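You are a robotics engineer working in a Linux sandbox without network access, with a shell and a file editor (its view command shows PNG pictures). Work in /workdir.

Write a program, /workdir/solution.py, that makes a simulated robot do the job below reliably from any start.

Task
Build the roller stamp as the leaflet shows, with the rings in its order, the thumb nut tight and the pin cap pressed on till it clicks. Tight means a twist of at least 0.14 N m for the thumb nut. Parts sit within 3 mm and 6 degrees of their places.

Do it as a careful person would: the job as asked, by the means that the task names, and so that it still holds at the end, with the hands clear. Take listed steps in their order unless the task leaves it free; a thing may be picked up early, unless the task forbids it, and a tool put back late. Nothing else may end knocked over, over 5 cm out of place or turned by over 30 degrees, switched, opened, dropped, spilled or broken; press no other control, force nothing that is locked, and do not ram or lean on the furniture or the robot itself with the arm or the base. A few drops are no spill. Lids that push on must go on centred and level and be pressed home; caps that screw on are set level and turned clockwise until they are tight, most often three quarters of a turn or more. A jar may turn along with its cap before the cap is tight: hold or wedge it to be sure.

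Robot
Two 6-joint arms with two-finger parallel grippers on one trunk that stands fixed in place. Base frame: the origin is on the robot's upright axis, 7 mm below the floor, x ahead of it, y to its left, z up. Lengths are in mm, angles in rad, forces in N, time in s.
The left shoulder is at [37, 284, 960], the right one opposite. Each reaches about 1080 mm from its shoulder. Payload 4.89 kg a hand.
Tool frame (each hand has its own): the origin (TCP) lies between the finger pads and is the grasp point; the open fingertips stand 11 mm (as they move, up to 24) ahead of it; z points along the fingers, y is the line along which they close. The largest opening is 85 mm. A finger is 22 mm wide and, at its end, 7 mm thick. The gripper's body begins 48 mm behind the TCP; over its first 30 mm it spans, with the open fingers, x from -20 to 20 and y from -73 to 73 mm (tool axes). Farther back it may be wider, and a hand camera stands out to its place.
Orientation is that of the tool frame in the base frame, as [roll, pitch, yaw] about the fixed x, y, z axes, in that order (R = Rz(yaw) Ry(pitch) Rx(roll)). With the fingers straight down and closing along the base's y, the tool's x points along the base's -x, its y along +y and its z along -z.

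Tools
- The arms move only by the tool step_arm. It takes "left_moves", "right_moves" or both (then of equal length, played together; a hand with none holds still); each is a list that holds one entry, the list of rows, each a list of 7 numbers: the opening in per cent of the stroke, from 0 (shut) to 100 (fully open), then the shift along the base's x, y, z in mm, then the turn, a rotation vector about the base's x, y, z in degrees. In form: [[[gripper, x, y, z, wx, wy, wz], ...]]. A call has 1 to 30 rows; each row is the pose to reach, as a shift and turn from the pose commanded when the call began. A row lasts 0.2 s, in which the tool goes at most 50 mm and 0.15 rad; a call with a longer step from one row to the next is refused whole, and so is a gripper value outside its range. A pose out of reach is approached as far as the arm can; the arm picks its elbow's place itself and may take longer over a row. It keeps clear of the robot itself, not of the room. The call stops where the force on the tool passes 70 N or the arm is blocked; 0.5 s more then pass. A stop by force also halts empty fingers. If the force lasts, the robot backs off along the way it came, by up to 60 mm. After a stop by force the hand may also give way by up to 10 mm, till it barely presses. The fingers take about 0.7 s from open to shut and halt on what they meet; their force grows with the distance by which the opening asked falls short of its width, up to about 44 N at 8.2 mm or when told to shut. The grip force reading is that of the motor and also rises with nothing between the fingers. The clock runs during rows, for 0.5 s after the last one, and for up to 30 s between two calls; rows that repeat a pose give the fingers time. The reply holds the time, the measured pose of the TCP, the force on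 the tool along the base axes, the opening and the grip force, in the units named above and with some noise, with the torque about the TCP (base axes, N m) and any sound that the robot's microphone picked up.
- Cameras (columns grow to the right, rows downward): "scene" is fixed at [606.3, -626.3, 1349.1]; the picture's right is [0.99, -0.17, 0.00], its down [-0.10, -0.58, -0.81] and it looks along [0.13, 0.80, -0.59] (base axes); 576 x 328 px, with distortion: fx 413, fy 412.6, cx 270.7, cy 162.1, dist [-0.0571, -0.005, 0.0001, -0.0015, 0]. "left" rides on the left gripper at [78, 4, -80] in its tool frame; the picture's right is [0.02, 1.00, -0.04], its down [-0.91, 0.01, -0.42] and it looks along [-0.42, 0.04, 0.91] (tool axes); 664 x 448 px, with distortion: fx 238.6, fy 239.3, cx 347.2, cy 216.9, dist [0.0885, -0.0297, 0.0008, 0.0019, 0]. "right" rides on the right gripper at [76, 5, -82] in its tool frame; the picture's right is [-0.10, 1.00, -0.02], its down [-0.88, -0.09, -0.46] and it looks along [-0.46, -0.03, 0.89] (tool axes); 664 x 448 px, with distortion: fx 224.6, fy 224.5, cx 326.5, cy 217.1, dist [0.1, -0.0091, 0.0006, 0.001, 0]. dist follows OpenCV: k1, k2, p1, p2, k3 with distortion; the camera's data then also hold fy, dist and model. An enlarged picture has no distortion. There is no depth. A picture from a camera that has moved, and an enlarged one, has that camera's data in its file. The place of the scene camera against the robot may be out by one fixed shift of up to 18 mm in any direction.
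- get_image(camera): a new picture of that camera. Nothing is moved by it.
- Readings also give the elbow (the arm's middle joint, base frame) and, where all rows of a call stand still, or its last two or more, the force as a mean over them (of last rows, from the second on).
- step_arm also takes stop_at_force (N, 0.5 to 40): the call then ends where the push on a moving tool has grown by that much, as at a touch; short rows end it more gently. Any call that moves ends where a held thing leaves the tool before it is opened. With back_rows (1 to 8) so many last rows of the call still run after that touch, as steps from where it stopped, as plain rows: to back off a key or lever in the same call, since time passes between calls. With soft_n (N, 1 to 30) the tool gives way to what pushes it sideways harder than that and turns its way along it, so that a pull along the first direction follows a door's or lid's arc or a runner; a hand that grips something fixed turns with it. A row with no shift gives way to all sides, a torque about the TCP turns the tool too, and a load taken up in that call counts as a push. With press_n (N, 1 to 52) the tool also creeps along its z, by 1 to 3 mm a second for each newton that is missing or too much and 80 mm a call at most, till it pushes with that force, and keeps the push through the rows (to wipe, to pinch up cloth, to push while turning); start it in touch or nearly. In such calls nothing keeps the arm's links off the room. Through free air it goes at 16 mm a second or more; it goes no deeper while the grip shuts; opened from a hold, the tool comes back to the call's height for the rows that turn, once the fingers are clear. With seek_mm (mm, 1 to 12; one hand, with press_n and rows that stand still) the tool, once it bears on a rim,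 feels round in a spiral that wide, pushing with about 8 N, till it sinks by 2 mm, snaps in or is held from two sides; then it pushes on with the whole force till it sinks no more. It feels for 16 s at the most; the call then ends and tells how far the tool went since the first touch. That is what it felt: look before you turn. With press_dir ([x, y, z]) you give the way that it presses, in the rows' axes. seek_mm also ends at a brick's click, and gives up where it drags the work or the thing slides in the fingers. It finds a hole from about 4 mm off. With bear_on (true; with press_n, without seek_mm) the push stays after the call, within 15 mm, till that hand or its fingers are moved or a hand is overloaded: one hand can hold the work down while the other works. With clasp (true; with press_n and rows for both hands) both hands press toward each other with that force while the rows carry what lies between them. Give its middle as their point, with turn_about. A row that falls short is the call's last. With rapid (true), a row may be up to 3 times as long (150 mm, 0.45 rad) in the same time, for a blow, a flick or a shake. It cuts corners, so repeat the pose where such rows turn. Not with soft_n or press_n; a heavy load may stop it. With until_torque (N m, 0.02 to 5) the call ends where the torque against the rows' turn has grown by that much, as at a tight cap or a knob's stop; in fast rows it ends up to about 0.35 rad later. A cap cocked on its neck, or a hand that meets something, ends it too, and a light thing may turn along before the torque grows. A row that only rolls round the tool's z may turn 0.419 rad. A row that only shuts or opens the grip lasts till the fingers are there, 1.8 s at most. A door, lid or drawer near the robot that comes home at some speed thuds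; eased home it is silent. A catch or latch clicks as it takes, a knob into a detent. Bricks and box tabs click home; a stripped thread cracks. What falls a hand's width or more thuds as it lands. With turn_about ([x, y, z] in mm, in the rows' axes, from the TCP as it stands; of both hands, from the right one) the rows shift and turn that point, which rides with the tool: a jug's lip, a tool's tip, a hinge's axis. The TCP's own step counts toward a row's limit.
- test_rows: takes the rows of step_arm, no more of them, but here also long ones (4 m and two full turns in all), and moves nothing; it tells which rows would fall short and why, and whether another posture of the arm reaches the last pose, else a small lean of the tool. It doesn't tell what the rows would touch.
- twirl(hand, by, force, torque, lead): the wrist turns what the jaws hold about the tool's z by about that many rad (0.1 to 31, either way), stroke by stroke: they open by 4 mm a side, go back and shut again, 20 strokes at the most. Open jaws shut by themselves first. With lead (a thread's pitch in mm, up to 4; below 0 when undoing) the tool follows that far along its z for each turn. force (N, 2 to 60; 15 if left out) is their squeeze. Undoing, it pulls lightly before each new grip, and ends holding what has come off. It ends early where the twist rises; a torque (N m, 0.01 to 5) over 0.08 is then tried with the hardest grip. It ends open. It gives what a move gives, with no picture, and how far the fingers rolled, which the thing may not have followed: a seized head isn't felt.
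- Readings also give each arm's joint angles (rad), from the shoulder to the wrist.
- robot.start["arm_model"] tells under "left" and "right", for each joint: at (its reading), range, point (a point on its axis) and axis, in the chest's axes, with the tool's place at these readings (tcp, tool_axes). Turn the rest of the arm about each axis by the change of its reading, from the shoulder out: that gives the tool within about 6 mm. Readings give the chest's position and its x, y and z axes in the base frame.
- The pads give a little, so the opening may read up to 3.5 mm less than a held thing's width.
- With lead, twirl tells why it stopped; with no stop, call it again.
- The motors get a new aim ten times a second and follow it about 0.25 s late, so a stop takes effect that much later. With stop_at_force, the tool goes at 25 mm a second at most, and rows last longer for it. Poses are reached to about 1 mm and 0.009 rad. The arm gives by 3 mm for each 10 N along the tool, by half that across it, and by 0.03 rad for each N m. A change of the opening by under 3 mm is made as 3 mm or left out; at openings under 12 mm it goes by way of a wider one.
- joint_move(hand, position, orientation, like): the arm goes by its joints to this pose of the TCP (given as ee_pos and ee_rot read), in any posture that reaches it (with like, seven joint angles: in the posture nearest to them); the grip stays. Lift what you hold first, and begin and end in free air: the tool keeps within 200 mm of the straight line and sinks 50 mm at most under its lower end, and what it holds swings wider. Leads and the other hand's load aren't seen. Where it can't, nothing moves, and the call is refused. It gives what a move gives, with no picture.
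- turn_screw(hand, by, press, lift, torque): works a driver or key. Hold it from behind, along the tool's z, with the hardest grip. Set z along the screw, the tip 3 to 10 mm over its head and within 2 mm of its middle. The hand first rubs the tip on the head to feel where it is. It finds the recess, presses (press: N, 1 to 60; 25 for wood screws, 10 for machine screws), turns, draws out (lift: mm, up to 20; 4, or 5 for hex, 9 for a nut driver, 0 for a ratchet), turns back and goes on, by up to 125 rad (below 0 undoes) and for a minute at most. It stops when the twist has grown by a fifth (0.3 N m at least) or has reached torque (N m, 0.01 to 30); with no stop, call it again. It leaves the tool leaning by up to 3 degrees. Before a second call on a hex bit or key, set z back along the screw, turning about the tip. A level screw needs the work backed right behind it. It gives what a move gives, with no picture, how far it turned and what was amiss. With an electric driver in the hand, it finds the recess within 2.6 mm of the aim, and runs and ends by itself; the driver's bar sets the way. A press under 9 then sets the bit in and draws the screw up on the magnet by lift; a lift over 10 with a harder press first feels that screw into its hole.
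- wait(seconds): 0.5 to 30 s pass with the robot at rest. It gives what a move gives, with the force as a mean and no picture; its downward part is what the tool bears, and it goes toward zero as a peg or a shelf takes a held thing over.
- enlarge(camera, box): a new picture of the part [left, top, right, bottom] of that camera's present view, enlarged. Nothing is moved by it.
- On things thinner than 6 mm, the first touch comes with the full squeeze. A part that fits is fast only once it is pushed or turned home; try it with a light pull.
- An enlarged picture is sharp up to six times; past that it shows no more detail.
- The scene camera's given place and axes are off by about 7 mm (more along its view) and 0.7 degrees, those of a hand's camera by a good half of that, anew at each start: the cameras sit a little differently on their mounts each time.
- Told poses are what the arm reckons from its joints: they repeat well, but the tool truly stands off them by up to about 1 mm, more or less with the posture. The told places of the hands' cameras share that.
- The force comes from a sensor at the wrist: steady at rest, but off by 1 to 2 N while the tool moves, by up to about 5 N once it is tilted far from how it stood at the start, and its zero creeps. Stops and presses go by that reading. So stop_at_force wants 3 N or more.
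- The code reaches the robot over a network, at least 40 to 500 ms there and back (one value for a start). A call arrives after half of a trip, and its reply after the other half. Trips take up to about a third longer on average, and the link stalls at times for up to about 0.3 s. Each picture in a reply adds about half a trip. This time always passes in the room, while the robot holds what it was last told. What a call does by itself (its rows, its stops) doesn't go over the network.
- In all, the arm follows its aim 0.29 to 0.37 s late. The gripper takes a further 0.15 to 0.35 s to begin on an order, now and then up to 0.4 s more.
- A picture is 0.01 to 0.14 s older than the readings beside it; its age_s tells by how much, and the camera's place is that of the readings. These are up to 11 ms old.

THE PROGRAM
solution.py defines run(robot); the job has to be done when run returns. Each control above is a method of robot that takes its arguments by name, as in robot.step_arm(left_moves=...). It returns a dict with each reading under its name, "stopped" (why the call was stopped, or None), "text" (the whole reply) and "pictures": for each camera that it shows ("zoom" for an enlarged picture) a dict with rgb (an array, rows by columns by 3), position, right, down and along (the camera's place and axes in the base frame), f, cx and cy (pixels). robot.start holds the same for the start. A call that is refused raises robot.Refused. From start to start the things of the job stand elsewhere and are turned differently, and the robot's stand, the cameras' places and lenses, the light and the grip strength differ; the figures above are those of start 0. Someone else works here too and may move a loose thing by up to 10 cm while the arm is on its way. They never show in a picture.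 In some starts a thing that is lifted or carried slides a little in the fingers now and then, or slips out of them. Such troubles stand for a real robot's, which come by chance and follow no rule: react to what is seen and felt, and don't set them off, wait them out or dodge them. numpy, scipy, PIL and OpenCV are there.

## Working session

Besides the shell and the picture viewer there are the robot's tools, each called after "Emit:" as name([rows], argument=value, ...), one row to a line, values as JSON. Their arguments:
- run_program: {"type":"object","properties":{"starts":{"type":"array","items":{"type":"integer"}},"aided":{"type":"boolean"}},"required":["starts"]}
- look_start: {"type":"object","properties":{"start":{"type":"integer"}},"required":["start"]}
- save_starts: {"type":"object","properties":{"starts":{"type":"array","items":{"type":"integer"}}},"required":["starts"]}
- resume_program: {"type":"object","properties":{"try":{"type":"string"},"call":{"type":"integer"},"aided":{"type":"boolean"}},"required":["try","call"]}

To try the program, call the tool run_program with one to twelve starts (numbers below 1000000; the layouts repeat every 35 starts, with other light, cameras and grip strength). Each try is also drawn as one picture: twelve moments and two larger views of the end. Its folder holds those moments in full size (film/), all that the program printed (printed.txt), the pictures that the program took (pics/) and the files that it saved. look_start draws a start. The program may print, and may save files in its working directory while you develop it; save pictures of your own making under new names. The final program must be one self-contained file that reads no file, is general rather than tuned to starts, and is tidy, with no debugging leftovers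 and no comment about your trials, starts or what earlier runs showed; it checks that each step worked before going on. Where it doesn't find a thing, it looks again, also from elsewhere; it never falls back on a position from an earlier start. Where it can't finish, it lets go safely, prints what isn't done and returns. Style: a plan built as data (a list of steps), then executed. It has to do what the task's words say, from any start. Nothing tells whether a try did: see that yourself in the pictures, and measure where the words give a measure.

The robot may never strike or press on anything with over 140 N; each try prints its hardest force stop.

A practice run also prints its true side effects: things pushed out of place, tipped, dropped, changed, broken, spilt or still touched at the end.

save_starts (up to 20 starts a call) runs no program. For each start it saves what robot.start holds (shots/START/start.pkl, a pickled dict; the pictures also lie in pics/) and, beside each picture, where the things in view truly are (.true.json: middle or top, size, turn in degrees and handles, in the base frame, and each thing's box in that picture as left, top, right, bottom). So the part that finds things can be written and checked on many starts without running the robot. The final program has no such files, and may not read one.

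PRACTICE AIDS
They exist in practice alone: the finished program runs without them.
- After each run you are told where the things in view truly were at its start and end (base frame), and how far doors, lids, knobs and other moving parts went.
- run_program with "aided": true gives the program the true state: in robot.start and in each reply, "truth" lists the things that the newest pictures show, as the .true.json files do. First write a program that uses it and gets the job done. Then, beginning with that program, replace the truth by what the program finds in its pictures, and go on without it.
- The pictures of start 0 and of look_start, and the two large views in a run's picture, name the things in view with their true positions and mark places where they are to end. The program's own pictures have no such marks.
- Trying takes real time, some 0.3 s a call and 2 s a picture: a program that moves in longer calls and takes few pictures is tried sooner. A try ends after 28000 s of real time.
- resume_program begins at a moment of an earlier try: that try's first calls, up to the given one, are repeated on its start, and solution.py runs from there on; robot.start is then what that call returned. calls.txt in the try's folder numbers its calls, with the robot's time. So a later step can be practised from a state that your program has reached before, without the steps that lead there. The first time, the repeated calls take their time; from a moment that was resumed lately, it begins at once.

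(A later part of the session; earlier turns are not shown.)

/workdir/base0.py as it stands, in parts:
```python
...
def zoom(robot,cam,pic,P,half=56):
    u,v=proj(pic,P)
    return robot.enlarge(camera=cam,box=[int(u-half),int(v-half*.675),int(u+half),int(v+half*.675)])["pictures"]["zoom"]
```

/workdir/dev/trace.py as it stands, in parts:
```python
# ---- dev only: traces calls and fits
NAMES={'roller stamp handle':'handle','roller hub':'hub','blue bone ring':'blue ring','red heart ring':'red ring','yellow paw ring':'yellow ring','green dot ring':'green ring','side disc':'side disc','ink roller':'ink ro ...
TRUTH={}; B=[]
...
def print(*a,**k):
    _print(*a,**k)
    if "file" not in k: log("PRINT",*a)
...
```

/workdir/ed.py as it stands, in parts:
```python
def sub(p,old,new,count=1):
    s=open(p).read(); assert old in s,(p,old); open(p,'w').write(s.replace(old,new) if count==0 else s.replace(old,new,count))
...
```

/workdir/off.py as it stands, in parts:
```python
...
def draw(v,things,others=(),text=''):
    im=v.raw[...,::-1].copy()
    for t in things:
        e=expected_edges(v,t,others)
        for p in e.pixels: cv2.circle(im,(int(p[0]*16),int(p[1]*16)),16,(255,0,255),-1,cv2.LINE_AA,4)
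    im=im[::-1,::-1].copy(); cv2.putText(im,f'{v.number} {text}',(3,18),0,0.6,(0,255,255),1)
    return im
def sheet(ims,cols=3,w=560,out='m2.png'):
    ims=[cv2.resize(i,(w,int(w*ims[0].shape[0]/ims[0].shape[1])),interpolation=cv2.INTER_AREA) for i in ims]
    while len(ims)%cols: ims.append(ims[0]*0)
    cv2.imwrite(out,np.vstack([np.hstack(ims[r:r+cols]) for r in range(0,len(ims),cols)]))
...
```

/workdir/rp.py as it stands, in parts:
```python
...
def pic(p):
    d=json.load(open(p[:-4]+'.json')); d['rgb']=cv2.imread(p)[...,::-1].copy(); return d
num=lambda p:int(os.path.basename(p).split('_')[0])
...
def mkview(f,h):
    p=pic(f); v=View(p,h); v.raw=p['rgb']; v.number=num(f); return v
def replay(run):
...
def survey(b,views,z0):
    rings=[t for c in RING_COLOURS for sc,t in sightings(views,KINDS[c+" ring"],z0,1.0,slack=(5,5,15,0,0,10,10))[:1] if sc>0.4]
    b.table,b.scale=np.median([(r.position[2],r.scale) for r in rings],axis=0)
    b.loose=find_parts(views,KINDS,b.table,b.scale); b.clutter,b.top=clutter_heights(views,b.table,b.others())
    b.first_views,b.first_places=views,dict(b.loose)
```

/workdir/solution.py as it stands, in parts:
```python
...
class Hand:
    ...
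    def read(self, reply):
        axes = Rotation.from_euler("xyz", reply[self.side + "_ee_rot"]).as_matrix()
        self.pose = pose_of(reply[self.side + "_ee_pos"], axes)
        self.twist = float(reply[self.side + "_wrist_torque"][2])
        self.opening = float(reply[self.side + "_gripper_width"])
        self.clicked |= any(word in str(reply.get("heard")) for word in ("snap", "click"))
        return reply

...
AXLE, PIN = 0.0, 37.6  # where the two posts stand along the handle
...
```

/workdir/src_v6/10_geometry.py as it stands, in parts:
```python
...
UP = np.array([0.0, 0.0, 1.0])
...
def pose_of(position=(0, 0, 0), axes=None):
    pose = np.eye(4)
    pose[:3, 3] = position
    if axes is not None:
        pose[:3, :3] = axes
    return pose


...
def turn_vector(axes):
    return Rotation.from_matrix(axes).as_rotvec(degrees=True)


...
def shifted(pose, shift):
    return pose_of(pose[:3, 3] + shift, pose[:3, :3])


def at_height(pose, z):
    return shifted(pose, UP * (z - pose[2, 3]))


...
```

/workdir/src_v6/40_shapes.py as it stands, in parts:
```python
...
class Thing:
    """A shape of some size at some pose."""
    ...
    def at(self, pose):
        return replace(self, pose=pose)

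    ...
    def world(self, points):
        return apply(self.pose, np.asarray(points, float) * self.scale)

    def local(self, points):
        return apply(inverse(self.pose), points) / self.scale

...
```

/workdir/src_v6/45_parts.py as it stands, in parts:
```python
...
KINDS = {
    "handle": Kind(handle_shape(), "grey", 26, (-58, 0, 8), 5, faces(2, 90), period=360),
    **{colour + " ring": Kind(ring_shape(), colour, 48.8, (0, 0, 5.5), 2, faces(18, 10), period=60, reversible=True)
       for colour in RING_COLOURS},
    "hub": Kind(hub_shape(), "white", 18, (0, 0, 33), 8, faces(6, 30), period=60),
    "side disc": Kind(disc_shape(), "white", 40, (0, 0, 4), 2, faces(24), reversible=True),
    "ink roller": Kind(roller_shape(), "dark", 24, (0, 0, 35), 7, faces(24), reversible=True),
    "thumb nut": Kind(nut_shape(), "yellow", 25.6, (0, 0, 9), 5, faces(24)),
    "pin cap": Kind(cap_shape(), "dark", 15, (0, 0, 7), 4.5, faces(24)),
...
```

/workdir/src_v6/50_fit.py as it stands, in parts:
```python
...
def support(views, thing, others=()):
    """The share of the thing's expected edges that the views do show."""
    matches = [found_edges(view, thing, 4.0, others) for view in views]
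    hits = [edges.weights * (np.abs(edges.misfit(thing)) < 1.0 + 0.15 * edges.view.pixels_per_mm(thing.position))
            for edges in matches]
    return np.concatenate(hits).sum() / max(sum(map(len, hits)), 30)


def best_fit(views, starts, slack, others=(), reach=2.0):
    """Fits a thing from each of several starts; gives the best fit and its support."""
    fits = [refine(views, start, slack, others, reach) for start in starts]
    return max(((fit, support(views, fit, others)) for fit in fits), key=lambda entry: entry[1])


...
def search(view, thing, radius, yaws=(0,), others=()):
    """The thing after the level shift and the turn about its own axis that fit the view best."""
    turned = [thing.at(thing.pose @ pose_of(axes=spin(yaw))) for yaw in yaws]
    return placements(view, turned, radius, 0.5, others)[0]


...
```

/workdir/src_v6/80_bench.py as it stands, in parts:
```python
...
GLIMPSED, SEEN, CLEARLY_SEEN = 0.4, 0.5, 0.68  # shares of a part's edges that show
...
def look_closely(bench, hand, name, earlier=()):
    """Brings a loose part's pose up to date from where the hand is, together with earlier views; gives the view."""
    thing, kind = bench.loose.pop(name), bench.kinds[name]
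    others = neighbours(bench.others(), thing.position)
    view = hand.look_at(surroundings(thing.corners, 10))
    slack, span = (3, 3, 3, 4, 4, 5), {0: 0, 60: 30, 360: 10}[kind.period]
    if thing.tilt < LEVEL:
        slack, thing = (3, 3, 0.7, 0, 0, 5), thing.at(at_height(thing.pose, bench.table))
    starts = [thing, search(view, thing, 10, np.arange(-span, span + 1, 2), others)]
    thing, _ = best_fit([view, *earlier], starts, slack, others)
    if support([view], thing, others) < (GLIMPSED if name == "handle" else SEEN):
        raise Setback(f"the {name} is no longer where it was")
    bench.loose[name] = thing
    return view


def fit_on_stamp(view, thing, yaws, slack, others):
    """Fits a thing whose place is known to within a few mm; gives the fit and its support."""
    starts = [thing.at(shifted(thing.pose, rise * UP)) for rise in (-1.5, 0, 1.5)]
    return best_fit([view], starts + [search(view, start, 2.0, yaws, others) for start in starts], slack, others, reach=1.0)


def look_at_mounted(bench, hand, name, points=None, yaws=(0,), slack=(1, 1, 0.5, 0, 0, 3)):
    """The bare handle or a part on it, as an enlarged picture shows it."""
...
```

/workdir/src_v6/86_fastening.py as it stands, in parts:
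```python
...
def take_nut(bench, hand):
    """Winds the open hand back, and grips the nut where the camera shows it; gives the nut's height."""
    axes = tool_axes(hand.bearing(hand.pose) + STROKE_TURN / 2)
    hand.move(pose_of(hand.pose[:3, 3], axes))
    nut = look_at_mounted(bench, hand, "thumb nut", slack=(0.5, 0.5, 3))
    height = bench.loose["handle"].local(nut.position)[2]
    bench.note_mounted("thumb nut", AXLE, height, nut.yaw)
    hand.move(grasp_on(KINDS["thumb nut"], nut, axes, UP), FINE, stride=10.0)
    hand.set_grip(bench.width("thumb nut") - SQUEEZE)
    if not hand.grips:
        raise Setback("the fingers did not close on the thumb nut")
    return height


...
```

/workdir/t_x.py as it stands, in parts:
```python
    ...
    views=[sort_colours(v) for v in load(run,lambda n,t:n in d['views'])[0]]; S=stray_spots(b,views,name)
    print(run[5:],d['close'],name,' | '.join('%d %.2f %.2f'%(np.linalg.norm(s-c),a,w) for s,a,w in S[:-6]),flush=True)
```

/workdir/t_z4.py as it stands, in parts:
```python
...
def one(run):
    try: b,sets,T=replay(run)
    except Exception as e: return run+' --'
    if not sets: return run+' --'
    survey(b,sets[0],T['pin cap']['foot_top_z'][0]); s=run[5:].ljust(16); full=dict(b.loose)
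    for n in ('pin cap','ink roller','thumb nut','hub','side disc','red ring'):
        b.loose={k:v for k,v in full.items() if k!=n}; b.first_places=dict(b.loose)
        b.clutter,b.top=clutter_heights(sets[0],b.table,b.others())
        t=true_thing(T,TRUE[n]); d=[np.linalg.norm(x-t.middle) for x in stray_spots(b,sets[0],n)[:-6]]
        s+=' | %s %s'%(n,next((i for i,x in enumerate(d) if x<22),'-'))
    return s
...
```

View /workdir/m2.png

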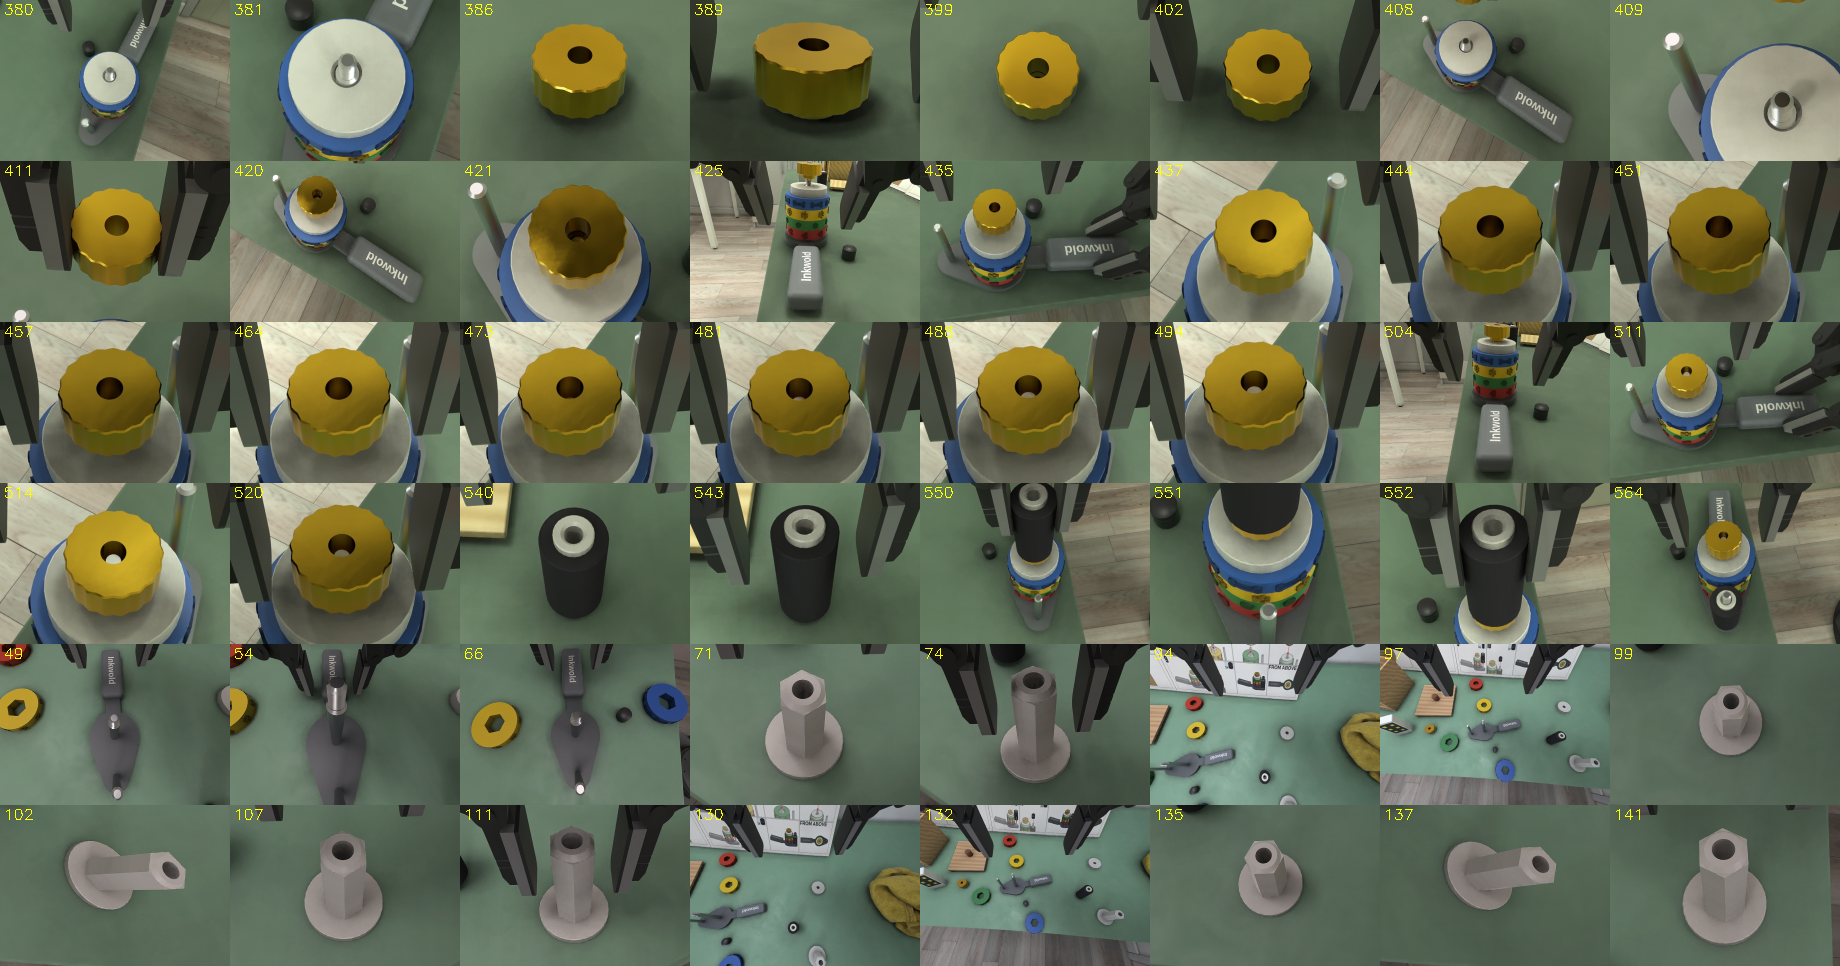

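Emit:
save_starts(starts=[140003,150011,160027,170002,180016,190029,200005,210023,220031,230012,240020,250034])

```text
shots/140003: start.pkl, pics/000_scene.true.json, pics/000_right.true.json, pics/000_left.true.json
shots/150011: start.pkl, pics/000_scene.true.json, pics/000_right.true.json, pics/000_left.true.json
shots/160027: start.pkl, pics/000_scene.true.json, pics/000_right.true.json, pics/000_left.true.json
shots/170002: start.pkl, pics/000_scene.true.json, pics/000_right.true.json, pics/000_left.true.json
shots/180016: start.pkl, pics/000_scene.true.json, pics/000_right.true.json, pics/000_left.true.json
shots/190029: start.pkl, pics/000_scene.true.json, pics/000_right.true.json, pics/000_left.true.json
shots/200005: start.pkl, pics/000_scene.true.json, pics/000_right.true.json, pics/000_left.true.json
shots/210023: start.pkl, pics/000_scene.true.json, pics/000_right.true.json, pics/000_left.true.json
shots/220031: start.pkl, pics/000_scene.true.json, pics/000_right.true.json, pics/000_left.true.json
shots/230012: start.pkl, pics/000_scene.true.json, pics/000_right.true.json, pics/000_left.true.json
shots/240020: start.pkl, pics/000_scene.true.json, pics/000_right.true.json, pics/000_left.true.json
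shots/250034: start.pkl, pics/000_scene.true.json, pics/000_right.true.json, pics/000_left.true.json
```

```bash
cd /workdir && cat src/20_camera.py src/50_fit.py; sed -n '/def look/,/^$/p;/def rest/,/^$/p' src/30_hand.py
```

```text
# ----------------------------------------------------------------------------------- cameras


def camera_pose(picture):
    axes = np.column_stack([picture["right"], picture["down"], picture["along"]])
    return pose_of(picture["position"], Rotation.from_matrix(axes).as_matrix())


class Lens:
    """Maps points in a camera's frame to its pixels."""

    def __init__(self, picture):
        self.focal = np.array([picture["f"], picture.get("fy", picture["f"])], float)
        self.centre = np.array([picture["cx"], picture["cy"]], float)
        self.dist = np.array(picture.get("dist", np.zeros(5)), float)
        self.size = np.array(picture["rgb"].shape[1::-1])

    def project(self, points):
        depth = np.maximum(points[..., 2], 0.1 * np.hypot(points[..., 0], points[..., 1]) + 1e-6)
        x, y = points[..., 0] / depth, points[..., 1] / depth
        if self.dist.any():
            k1, k2, p1, p2, k3 = self.dist
            r2 = np.minimum(x * x + y * y, 2.6)
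            gain = 1 + r2 * (k1 + r2 * (k2 + r2 * k3))
            x, y = x * gain + 2 * p1 * x * y + p2 * (r2 + 2 * x * x), y * gain + 2 * p2 * x * y + p1 * (r2 + 2 * y * y)
        return np.stack([x, y], -1) * self.focal + self.centre

    def rays(self, pixels):
        flat = (np.asarray(pixels, float).reshape(-1, 1, 2) - self.centre) / self.focal
        flat = cv2.undistortPoints(flat, np.eye(3), self.dist)[:, 0]
        return unit(np.column_stack([flat, np.ones(len(flat))]))

    def covers(self, pixels, margin=0.0):
        return np.all((pixels >= margin) & (pixels <= self.size - 1 - margin), axis=-1)


class View:
    """A picture of a hand camera, with the state of that hand when it was taken."""

    def __init__(self, picture, hand):
        self.hand = hand
        self.lens = Lens(picture)
        self.told = camera_pose(picture)
        self.tool = self.told @ inverse(hand.mount)
        self.gripper = Thing(gripper_shape(round(hand.opening)), self.tool)
        self.held = [hand.load.at(self.tool @ hand.load.pose)] if hand.load else []
        self.rgb = cv2.GaussianBlur(np.asarray(picture["rgb"], np.float32), (0, 0), 0.8)
        self.colours, self.shades = None, None  # by name: which pixels have a colour, and how markedly

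    @property
    def pose(self):
        return self.told @ self.hand.correction

    @property
    def eye(self):
        return self.pose[:3, 3]

    def in_tool_frame(self):
        """The same picture, for measuring what the hand holds."""
        view = copy.copy(self)
        view.told, view.tool, view.gripper, view.held = self.hand.mount, np.eye(4), self.gripper.at(np.eye(4)), []
        return view

    def project(self, points):
        return self.lens.project(apply(inverse(self.pose), points))

    def rays(self, pixels):
        return self.lens.rays(pixels) @ self.pose[:3, :3].T

    def on_level(self, pixels, z):
        rays = self.rays(pixels)
        return self.eye + rays * ((z - self.eye[2]) / np.minimum(rays[:, 2:], -1e-3))

    def pixels_per_mm(self, point):
        return self.lens.focal[0] / max(apply(inverse(self.pose), point)[2], 1.0)

    def silhouette(self, things, grow=0, within=np.inf):
        """The pixels that the things cover, grown by so many pixels; pieces farther off than `within` are left out."""
        mask = np.zeros(self.lens.size[::-1], np.uint8)
        for thing in things:
            for solid in thing.shape.solids:
                points = apply(inverse(self.pose), thing.world(solid))
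                if points[:, 2].min() > 1 and np.linalg.norm(points.mean(0)) < within:
                    hull = cv2.convexHull(np.round(8 * self.lens.project(points)).astype(np.int32))
                    cv2.fillConvexPoly(mask, hull, 1, shift=3)
        return cv2.dilate(mask, np.ones((2 * grow + 1,) * 2, np.uint8)) > 0


def sample(image, pixels):
    """The image's values at a two-dimensional array of pixel positions."""
    return cv2.remap(image, pixels.astype(np.float32), None, cv2.INTER_LINEAR, borderMode=cv2.BORDER_REPLICATE)


# ------------------------------------------------------------------ fitting shapes to pictures

CLEAR_EDGE = 4.0  # grey levels a pixel


@dataclass
class Edges:
    """Points on a thing's visible edges (in its own frame), their pixels in a view and the normals there."""
    view: View
    points: np.ndarray
    pixels: np.ndarray
    normals: np.ndarray
    weights: np.ndarray = None

    def misfit(self, thing):
        return np.sum((self.view.project(thing.world(self.points)) - self.pixels) * self.normals, axis=1)


def expected_edges(view, thing, others=()):
    points, tangents = thing.shape.edges(thing.local(view.eye))
    world = thing.world(points)
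    pixels = view.project(world)
    along = unit(view.project(thing.world(points + 0.1 * tangents)) - pixels)
    seen = view.lens.covers(pixels, 4) & ~thing.hides(world, view.eye, -0.15)
    for other in (*others, view.gripper, *view.held) if thing.shape.solids else ():
        seen &= ~other.hides(world, view.eye, 0.8)
    return Edges(view, points[seen], pixels[seen], along[seen][:, ::-1] * [1, -1])


def edge_strength(edges, reach):
    """For each point, how sharply the colour changes along its normal, out to `reach` pixels either way."""
    offsets = np.arange(-reach - 1, reach + 1.25, 0.5)
    across = edges.pixels[:, None] + offsets[:, None] * edges.normals[:, None]
    along = (edges.normals[:, ::-1] * [1, -1])[:, None]
    profile = np.mean([sample(edges.view.rgb, across + step * along) for step in (-1.5, 0, 1.5)], axis=0)
    return offsets[2:-2], np.linalg.norm(profile[:, 4:] - profile[:, :-4], axis=2) / 2


def found_edges(view, thing, reach, others=()):
    """Moves each expected edge point to the picture's nearest strong edge within `reach` pixels."""
    edges = expected_edges(view, thing, others)
    if not len(edges.points):
        return replace(edges, weights=np.zeros(0))
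    offsets, strength = edge_strength(edges, np.ceil(reach))
    before, here, after = strength[:, :-2], strength[:, 1:-1], strength[:, 2:]
    appeal = np.sqrt(here) * ((here >= before) & (here > after)) * np.exp(-(offsets[1:-1] / reach) ** 2)
    best = np.arange(len(here)), appeal.argmax(1)
    bend = np.maximum(2 * here[best] - before[best] - after[best], 1e-6)
    offset = offsets[1:-1][best[1]] + np.clip(0.25 * (after[best] - before[best]) / bend, -0.5, 0.5)
    weights = np.clip((here[best] - 1.0) / CLEAR_EDGE, 0, 1) * (appeal[best] > 0)
    return replace(edges, pixels=edges.pixels + offset[:, None] * edges.normals, weights=weights)


def softened(misfit, width):
    """Residuals whose squares grow only slowly beyond the width, so that stray edges count little."""
    return np.sign(misfit) * width * np.sqrt(np.log1p((misfit / width) ** 2))


def refine(views, thing, slack, others=(), reach=2.0):
    """Fits a thing's pose to the views; `slack` says how far its place, turn and size (per cent) may be out."""
    slack = np.asarray(slack, float)
    free = np.flatnonzero(slack)

    def changed(values):
        change = np.zeros(7)
        change[free] = values
        return Thing(thing.shape, nudged(thing.pose, change), thing.scale * (1 + change[6] / 100))

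    def residuals(values, matches, width):
        moved = changed(values)
        misfits = [softened(edges.misfit(moved), width) * edges.weights / 2 for edges in matches]
        return np.concatenate([*misfits, values / slack[free]])

    values = np.zeros(len(free))
    for stage in reach * np.array([1, 0.6, 0.35, 0.2, 0.1]):
        reaches = [max(stage * view.pixels_per_mm(thing.position), 2.5) for view in views]
        matches = [found_edges(view, changed(values), pixels, others) for view, pixels in zip(views, reaches)]
        values = least_squares(residuals, values, args=(matches, np.mean(reaches) / 4), max_nfev=12).x
    return changed(values)


def support(views, thing, others=()):
    """The share of the thing's expected edges that the views do show."""
    matches = [found_edges(view, thing, 4.0, others) for view in views]
    hits = [edges.weights * (np.abs(edges.misfit(thing)) < 1.0 + 0.15 * edges.view.pixels_per_mm(thing.position))
            for edges in matches]
    return np.concatenate(hits).sum() / max(sum(map(len, hits)), 30)


def best_fit(views, starts, slack, others=(), reach=2.0):
    """Fits a thing from each of several starts; gives the best fit and its support."""
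    fits = [refine(views, start, slack, others, reach) for start in starts]
    return max(((fit, support(views, fit, others)) for fit in fits), key=lambda entry: entry[1])


class EdgeDirections:
    """A view's edges, shrunk and softened, for trying a shape in many places at once."""

    def __init__(self, view, shrink=1.0):
        self.shrink = min(shrink, 1.0)
        small = cv2.resize(view.rgb, None, fx=self.shrink, fy=self.shrink, interpolation=cv2.INTER_AREA)
        small = cv2.GaussianBlur(small, (0, 0), 0.8)
        dx, dy = (cv2.Sobel(small, cv2.CV_32F, *order, scale=1 / 8) for order in ((1, 0), (0, 1)))
        power = (dx * dx + dy * dy).sum(2) + CLEAR_EDGE ** 2
        self.doubled = np.pad(((dx + 1j * dy) ** 2).sum(2) / power, 1)

    def agreement(self, pixels, normals):
        """Near 1 where the view has an edge with that normal, 0 where it has none, -1 where it has one across."""
        cells = np.clip((pixels + 0.5) * self.shrink + 1, 0, np.array(self.doubled.shape[::-1]) - 1).astype(int)
        return (self.doubled[cells[..., 1], cells[..., 0]] * (normals[..., 0] - 1j * normals[..., 1]) ** 2).real


def placements(view, things, radius, step, others=()):
    """Each thing after the level shift (within the radius) that best lays its edges on the view's; the best come first."""
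    density, scored = view.pixels_per_mm(things[0].position), []
    directions = EdgeDirections(view, 1 / step / density)
    steps = np.arange(-radius * density, radius * density, 1 / directions.shrink)
    shifts = np.stack(np.meshgrid(steps, steps), -1).reshape(-1, 2)
    for thing in things:
        edges = expected_edges(view, thing, others)
        if len(edges.points) >= 10:
            score = directions.agreement(edges.pixels + shifts[:, None], edges.normals).mean(1)
            middle = thing.world(edges.points.mean(0))
            found = view.on_level(view.project(middle) + shifts[score.argmax()], middle[2])[0]
            scored.append((score.max(), thing.at(shifted(thing.pose, found - middle))))
    return [thing for _, thing in sorted(scored, key=lambda entry: -entry[0])] or things


def search(view, thing, radius, yaws=(0,), others=()):
    """The thing after the level shift and the turn about its own axis that fit the view best."""
    turned = [thing.at(thing.pose @ pose_of(axes=spin(yaw))) for yaw in yaws]
    return placements(view, turned, radius, 0.5, others)[0]


def align_with_pads(hand, views, doubt, slack):
    """Corrects the camera's place, which may be out by `doubt`, by where the views show the pads; gives their support."""
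    for view in views:
        view.rgb = 255 * (view.rgb / 255) ** 0.6
        view.told, view.tool = views[0].told, views[0].tool
    pads = Thing(pads_shape(hand.opening), views[0].tool)
    shifts = box(*[np.arange(-doubt, doubt, 0.8)] * 3)
    shifts = shifts[np.linalg.norm(shifts, axis=1) < doubt]
    score = 0
    for view in views:
        edges, directions = expected_edges(view, pads), EdgeDirections(view, 2.0 / view.pixels_per_mm(pads.position))
        for point, normal in zip(pads.world(edges.points), edges.normals):
            score = score + directions.agreement(view.project(point + shifts), normal)
    starts = [pads.at(shifted(pads.pose, shift)) for shift in shifts[np.argsort(-score)[:8]]]
    seen, shown = best_fit(views, starts, slack, reach=0.8)
    hand.correction = inverse(views[0].told) @ pads.pose @ inverse(seen.pose) @ views[0].pose
    return shown


def calibrate(hand):
    """Finds how the camera truly sits on the open hand: roughly from a whole picture, then from an enlarged one of each pad."""
    hand.correction = np.eye(4)
    align_with_pads(hand, [hand.look()], 30.0, (8, 8, 8))
    pads = np.split(apply(hand.pose, pads_shape(hand.opening).points), 2)
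    return align_with_pads(hand, [hand.look_at(surroundings(pad, 6)) for pad in pads], 12.0, (8, 8, 8, 1, 1, 1))
    def rest(self, seconds=0.5):
        return self.read(self.robot.wait(seconds=seconds))

    def look(self):
        return View(self.robot.get_image(camera=self.side)["pictures"][self.side], self)

    def look_at(self, points):
        """An enlarged picture that takes in these points."""
        pixels = self.lens.project(apply(inverse(self.pose @ self.mount @ self.correction), points))
        low, high = np.clip([pixels.min(0), pixels.max(0)], 0, self.lens.size)
        half = self.lens.size / 2 * max(*((high - low) / self.lens.size), 1 / 6)
        middle = np.clip((low + high) / 2, half, self.lens.size - half)
        box = [int(round(value)) for value in (*(middle - half), *(middle + half))]
        return View(self.robot.enlarge(camera=self.side, box=box)["pictures"]["zoom"], self)
```

```bash
cd /workdir && cat > t_w.py <<'EOF'
from rp import *
def side_of(b,run,n):
    p=pic(glob.glob(f'{run}/pics/{n:03d}_zoom.png')[0]); return p
ims=[]
run='runs/043_start200005'; b,sets,T=replay(run); survey(b,sets[0],T['pin cap']['foot_top_z'][0])
print('table',b.table,T['pin cap']['foot_top_z'][0],'scale',b.scale,T['roller stamp handle']['size'][0]/162.5,[ (h.correction[:3,3],turn_vector(h.correction[:3,:3])) for h in b.hands])
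h=b.hands[1]; h.opening=39; hub=b.loose['hub']
for a,c in ((71,74),(107,111),(141,None)):
    if c is None: c=min(num(f) for f in glob.glob(run+'/pics/*zoom.png') if num(f)>a)
    va,vc=(mkview(f'{run}/pics/{n:03d}_zoom.png',h) for n in (a,c))
    t=hub.at(at_height(hub.pose,b.table))
    t,_=best_fit([va],[t,search(va,t,10,np.arange(-30,31,2))],(3,3,.7,0,0,5)); s1=support([va],t)
    t=t.at(at_height(t.pose,b.table))
    t2,_=best_fit([vc,va],[t,search(vc,t,10,np.arange(-30,31,2))],(3,3,.7,0,0,5))
    t3,s3=best_fit([vc],[t,search(vc,t,10,np.arange(-30,31,2))],(3,3,.7,0,0,5))
    print(a,c,'above %.2f'%s1,t.position,'both',t2.position,'%.2f %.2f'%(support([va],t2),support([vc],t2)),'close alone',t3.position,'%.2f'%s3)
    ims+=[draw(vc,[t2])]
run='runs/043_start240020'; b,sets,T=replay(run); survey(b,sets[0],T['pin cap']['foot_top_z'][0])
h=b.hands[0]; h.opening=39
for n in (437,444,451,457,464,473,481,488,494,514,520):
    v=mkview(f'{run}/pics/{n:03d}_zoom.png',h)
    nut=Thing(KINDS['thumb nut'].shape,pose_of((733.5,31,802)),b.scale)
    t,s=max((fit_on_stamp(v,nut.at(shifted(nut.pose,z*UP)),(0,),(.5,.5,3),[]) for z in (-3,0,3)),key=lambda e:e[1]); print(n,t.position,'%.2f'%s)
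    if n in(457,488,494): ims.append(draw(v,[t]))
sheet(ims)
EOF
python t_w.py
```

```text
table 741.5353698189989 743.0 scale 1.0740562205428241 1.0707692307692307 [(array([ 0.78, -3.14,  0.27]), array([0.03, 0.36, 0.19])), (array([-2.04, -0.84, 10.73]), array([-0.34,  0.13, -0.08]))]
71 74 above 0.98 [ 645.33 -292.68  741.54] both [ 645.29 -292.66  743.3 ] 0.98 0.46 close alone [ 645.15 -292.24  743.35] 0.95
107 111 above 0.95 [ 644.94 -292.73  741.54] both [ 644.91 -292.64  743.22] 0.95 0.46 close alone [ 645.31 -292.39  743.15] 0.97
141 144 above 0.96 [ 644.97 -292.68  741.54] both [ 645.03 -292.65  742.94] 0.96 0.96 close alone [ 645.13 -292.34  743.14] 0.95
437 [734.55  30.44 805.07] 0.84
444 [733.93  30.02 805.1 ] 0.92
451 [733.96  29.96 804.12] 0.92
457 [733.87  29.99 803.25] 0.89
464 [733.88  29.87 802.42] 0.91
473 [733.58  30.22 801.2 ] 0.87
481 [733.53  29.66 800.8 ] 0.87
488 [733.06  29.92 799.59] 0.95
494 [732.44  30.   799.05] 0.93
514 [731.95  30.28 798.25] 0.90
520 [731.72  30.11 799.3 ] 0.90
```

View /workdir/m2.png

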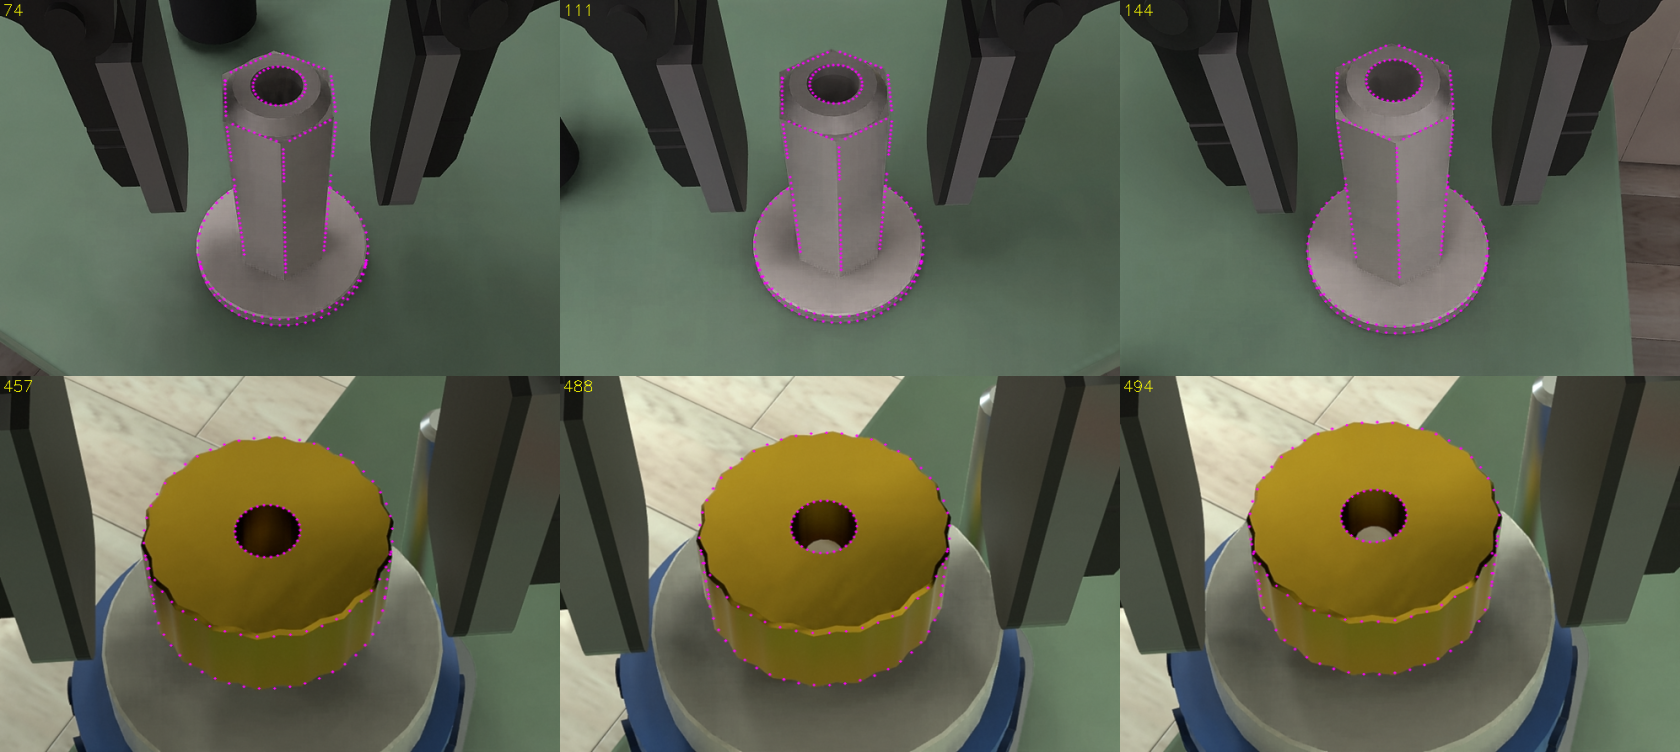

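```bash
cd /workdir && diff -rq src src_v6; python - <<'EOF'
from ed import *
if 'reach=1.0)\n    if shown < (GLIMPSED' not in open('src/80_bench.py').read():
    sub('src/80_bench.py','''    if support([view], thing, others) < (GLIMPSED if name == "handle" else SEEN):
''','''    _, shown = best_fit([view], [thing], slack, others, reach=1.0)
    if shown < (GLIMPSED if name == "handle" else SEEN):
''')
if 'may creep' not in open('src/86_fastening.py').read():
    sub('src/86_fastening.py','''    """Winds the open hand back, and grips the nut where the camera shows it; gives the nut's height."""
''','''    """Winds the open hand back, and grips the nut where the camera shows it, for the stamp may creep; gives its height."""
''')
    sub('src/86_fastening.py','''    nut = look_at_mounted(bench, hand, "thumb nut", slack=(0.5, 0.5, 3))
    height = bench.loose["handle"].local(nut.position)[2]
''','''    handle, nut = bench.loose["handle"], look_at_mounted(bench, hand, "thumb nut", slack=(0.5, 0.5, 3))
    height = handle.local(nut.position)[2]
    bench.loose["handle"] = handle.at(shifted(handle.pose, nut.position - handle.world((AXLE, 0, height))))
''')
EOF
./build.sh && diff solution_v6.py solution.py; python -m py_compile solution.py && echo ok; sed -n '/^class Thing/,/def hides/p' src/40_shapes.py | grep -A2 "def world\|def local"; python -c "
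used={s%35 for s in [20014,30010,40021,50033,60009,70020,80032,90008,100019,110030,120006,130017,140003,150011,160027,170002,180016,190029,200005,210023,220031,230012,240020,250034]}
free=[k for k in range(35) if k not in used]; print(free,[35*(8000+311*i)+k for i,k in enumerate(free)])"
```

```text
1390c1390,1391
<     if support([view], thing, others) < (GLIMPSED if name == "handle" else SEEN):
---
>     _, shown = best_fit([view], [thing], slack, others, reach=1.0)
>     if shown < (GLIMPSED if name == "handle" else SEEN):
1707c1708
<     """Winds the open hand back, and grips the nut where the camera shows it; gives the nut's height."""
---
>     """Winds the open hand back, and grips the nut where the camera shows it, for the stamp may creep; gives its height."""
1710,1711c1711,1713
<     nut = look_at_mounted(bench, hand, "thumb nut", slack=(0.5, 0.5, 3))
<     height = bench.loose["handle"].local(nut.position)[2]
---
>     handle, nut = bench.loose["handle"], look_at_mounted(bench, hand, "thumb nut", slack=(0.5, 0.5, 3))
>     height = handle.local(nut.position)[2]
>     bench.loose["handle"] = handle.at(shifted(handle.pose, nut.position - handle.world((AXLE, 0, height))))
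ok
    def world(self, points):
        return apply(self.pose, np.asarray(points, float) * self.scale)

    def local(self, points):
        return apply(inverse(self.pose), points) / self.scale

[0, 2, 4, 5, 6, 8, 9, 10, 12, 13, 17, 28, 30, 31, 32, 33, 34] [280000, 290887, 301774, 312660, 323546, 334433, 345319, 356205, 367092, 377978, 388867, 399763, 410650, 421536, 432422, 443308, 454194]
```

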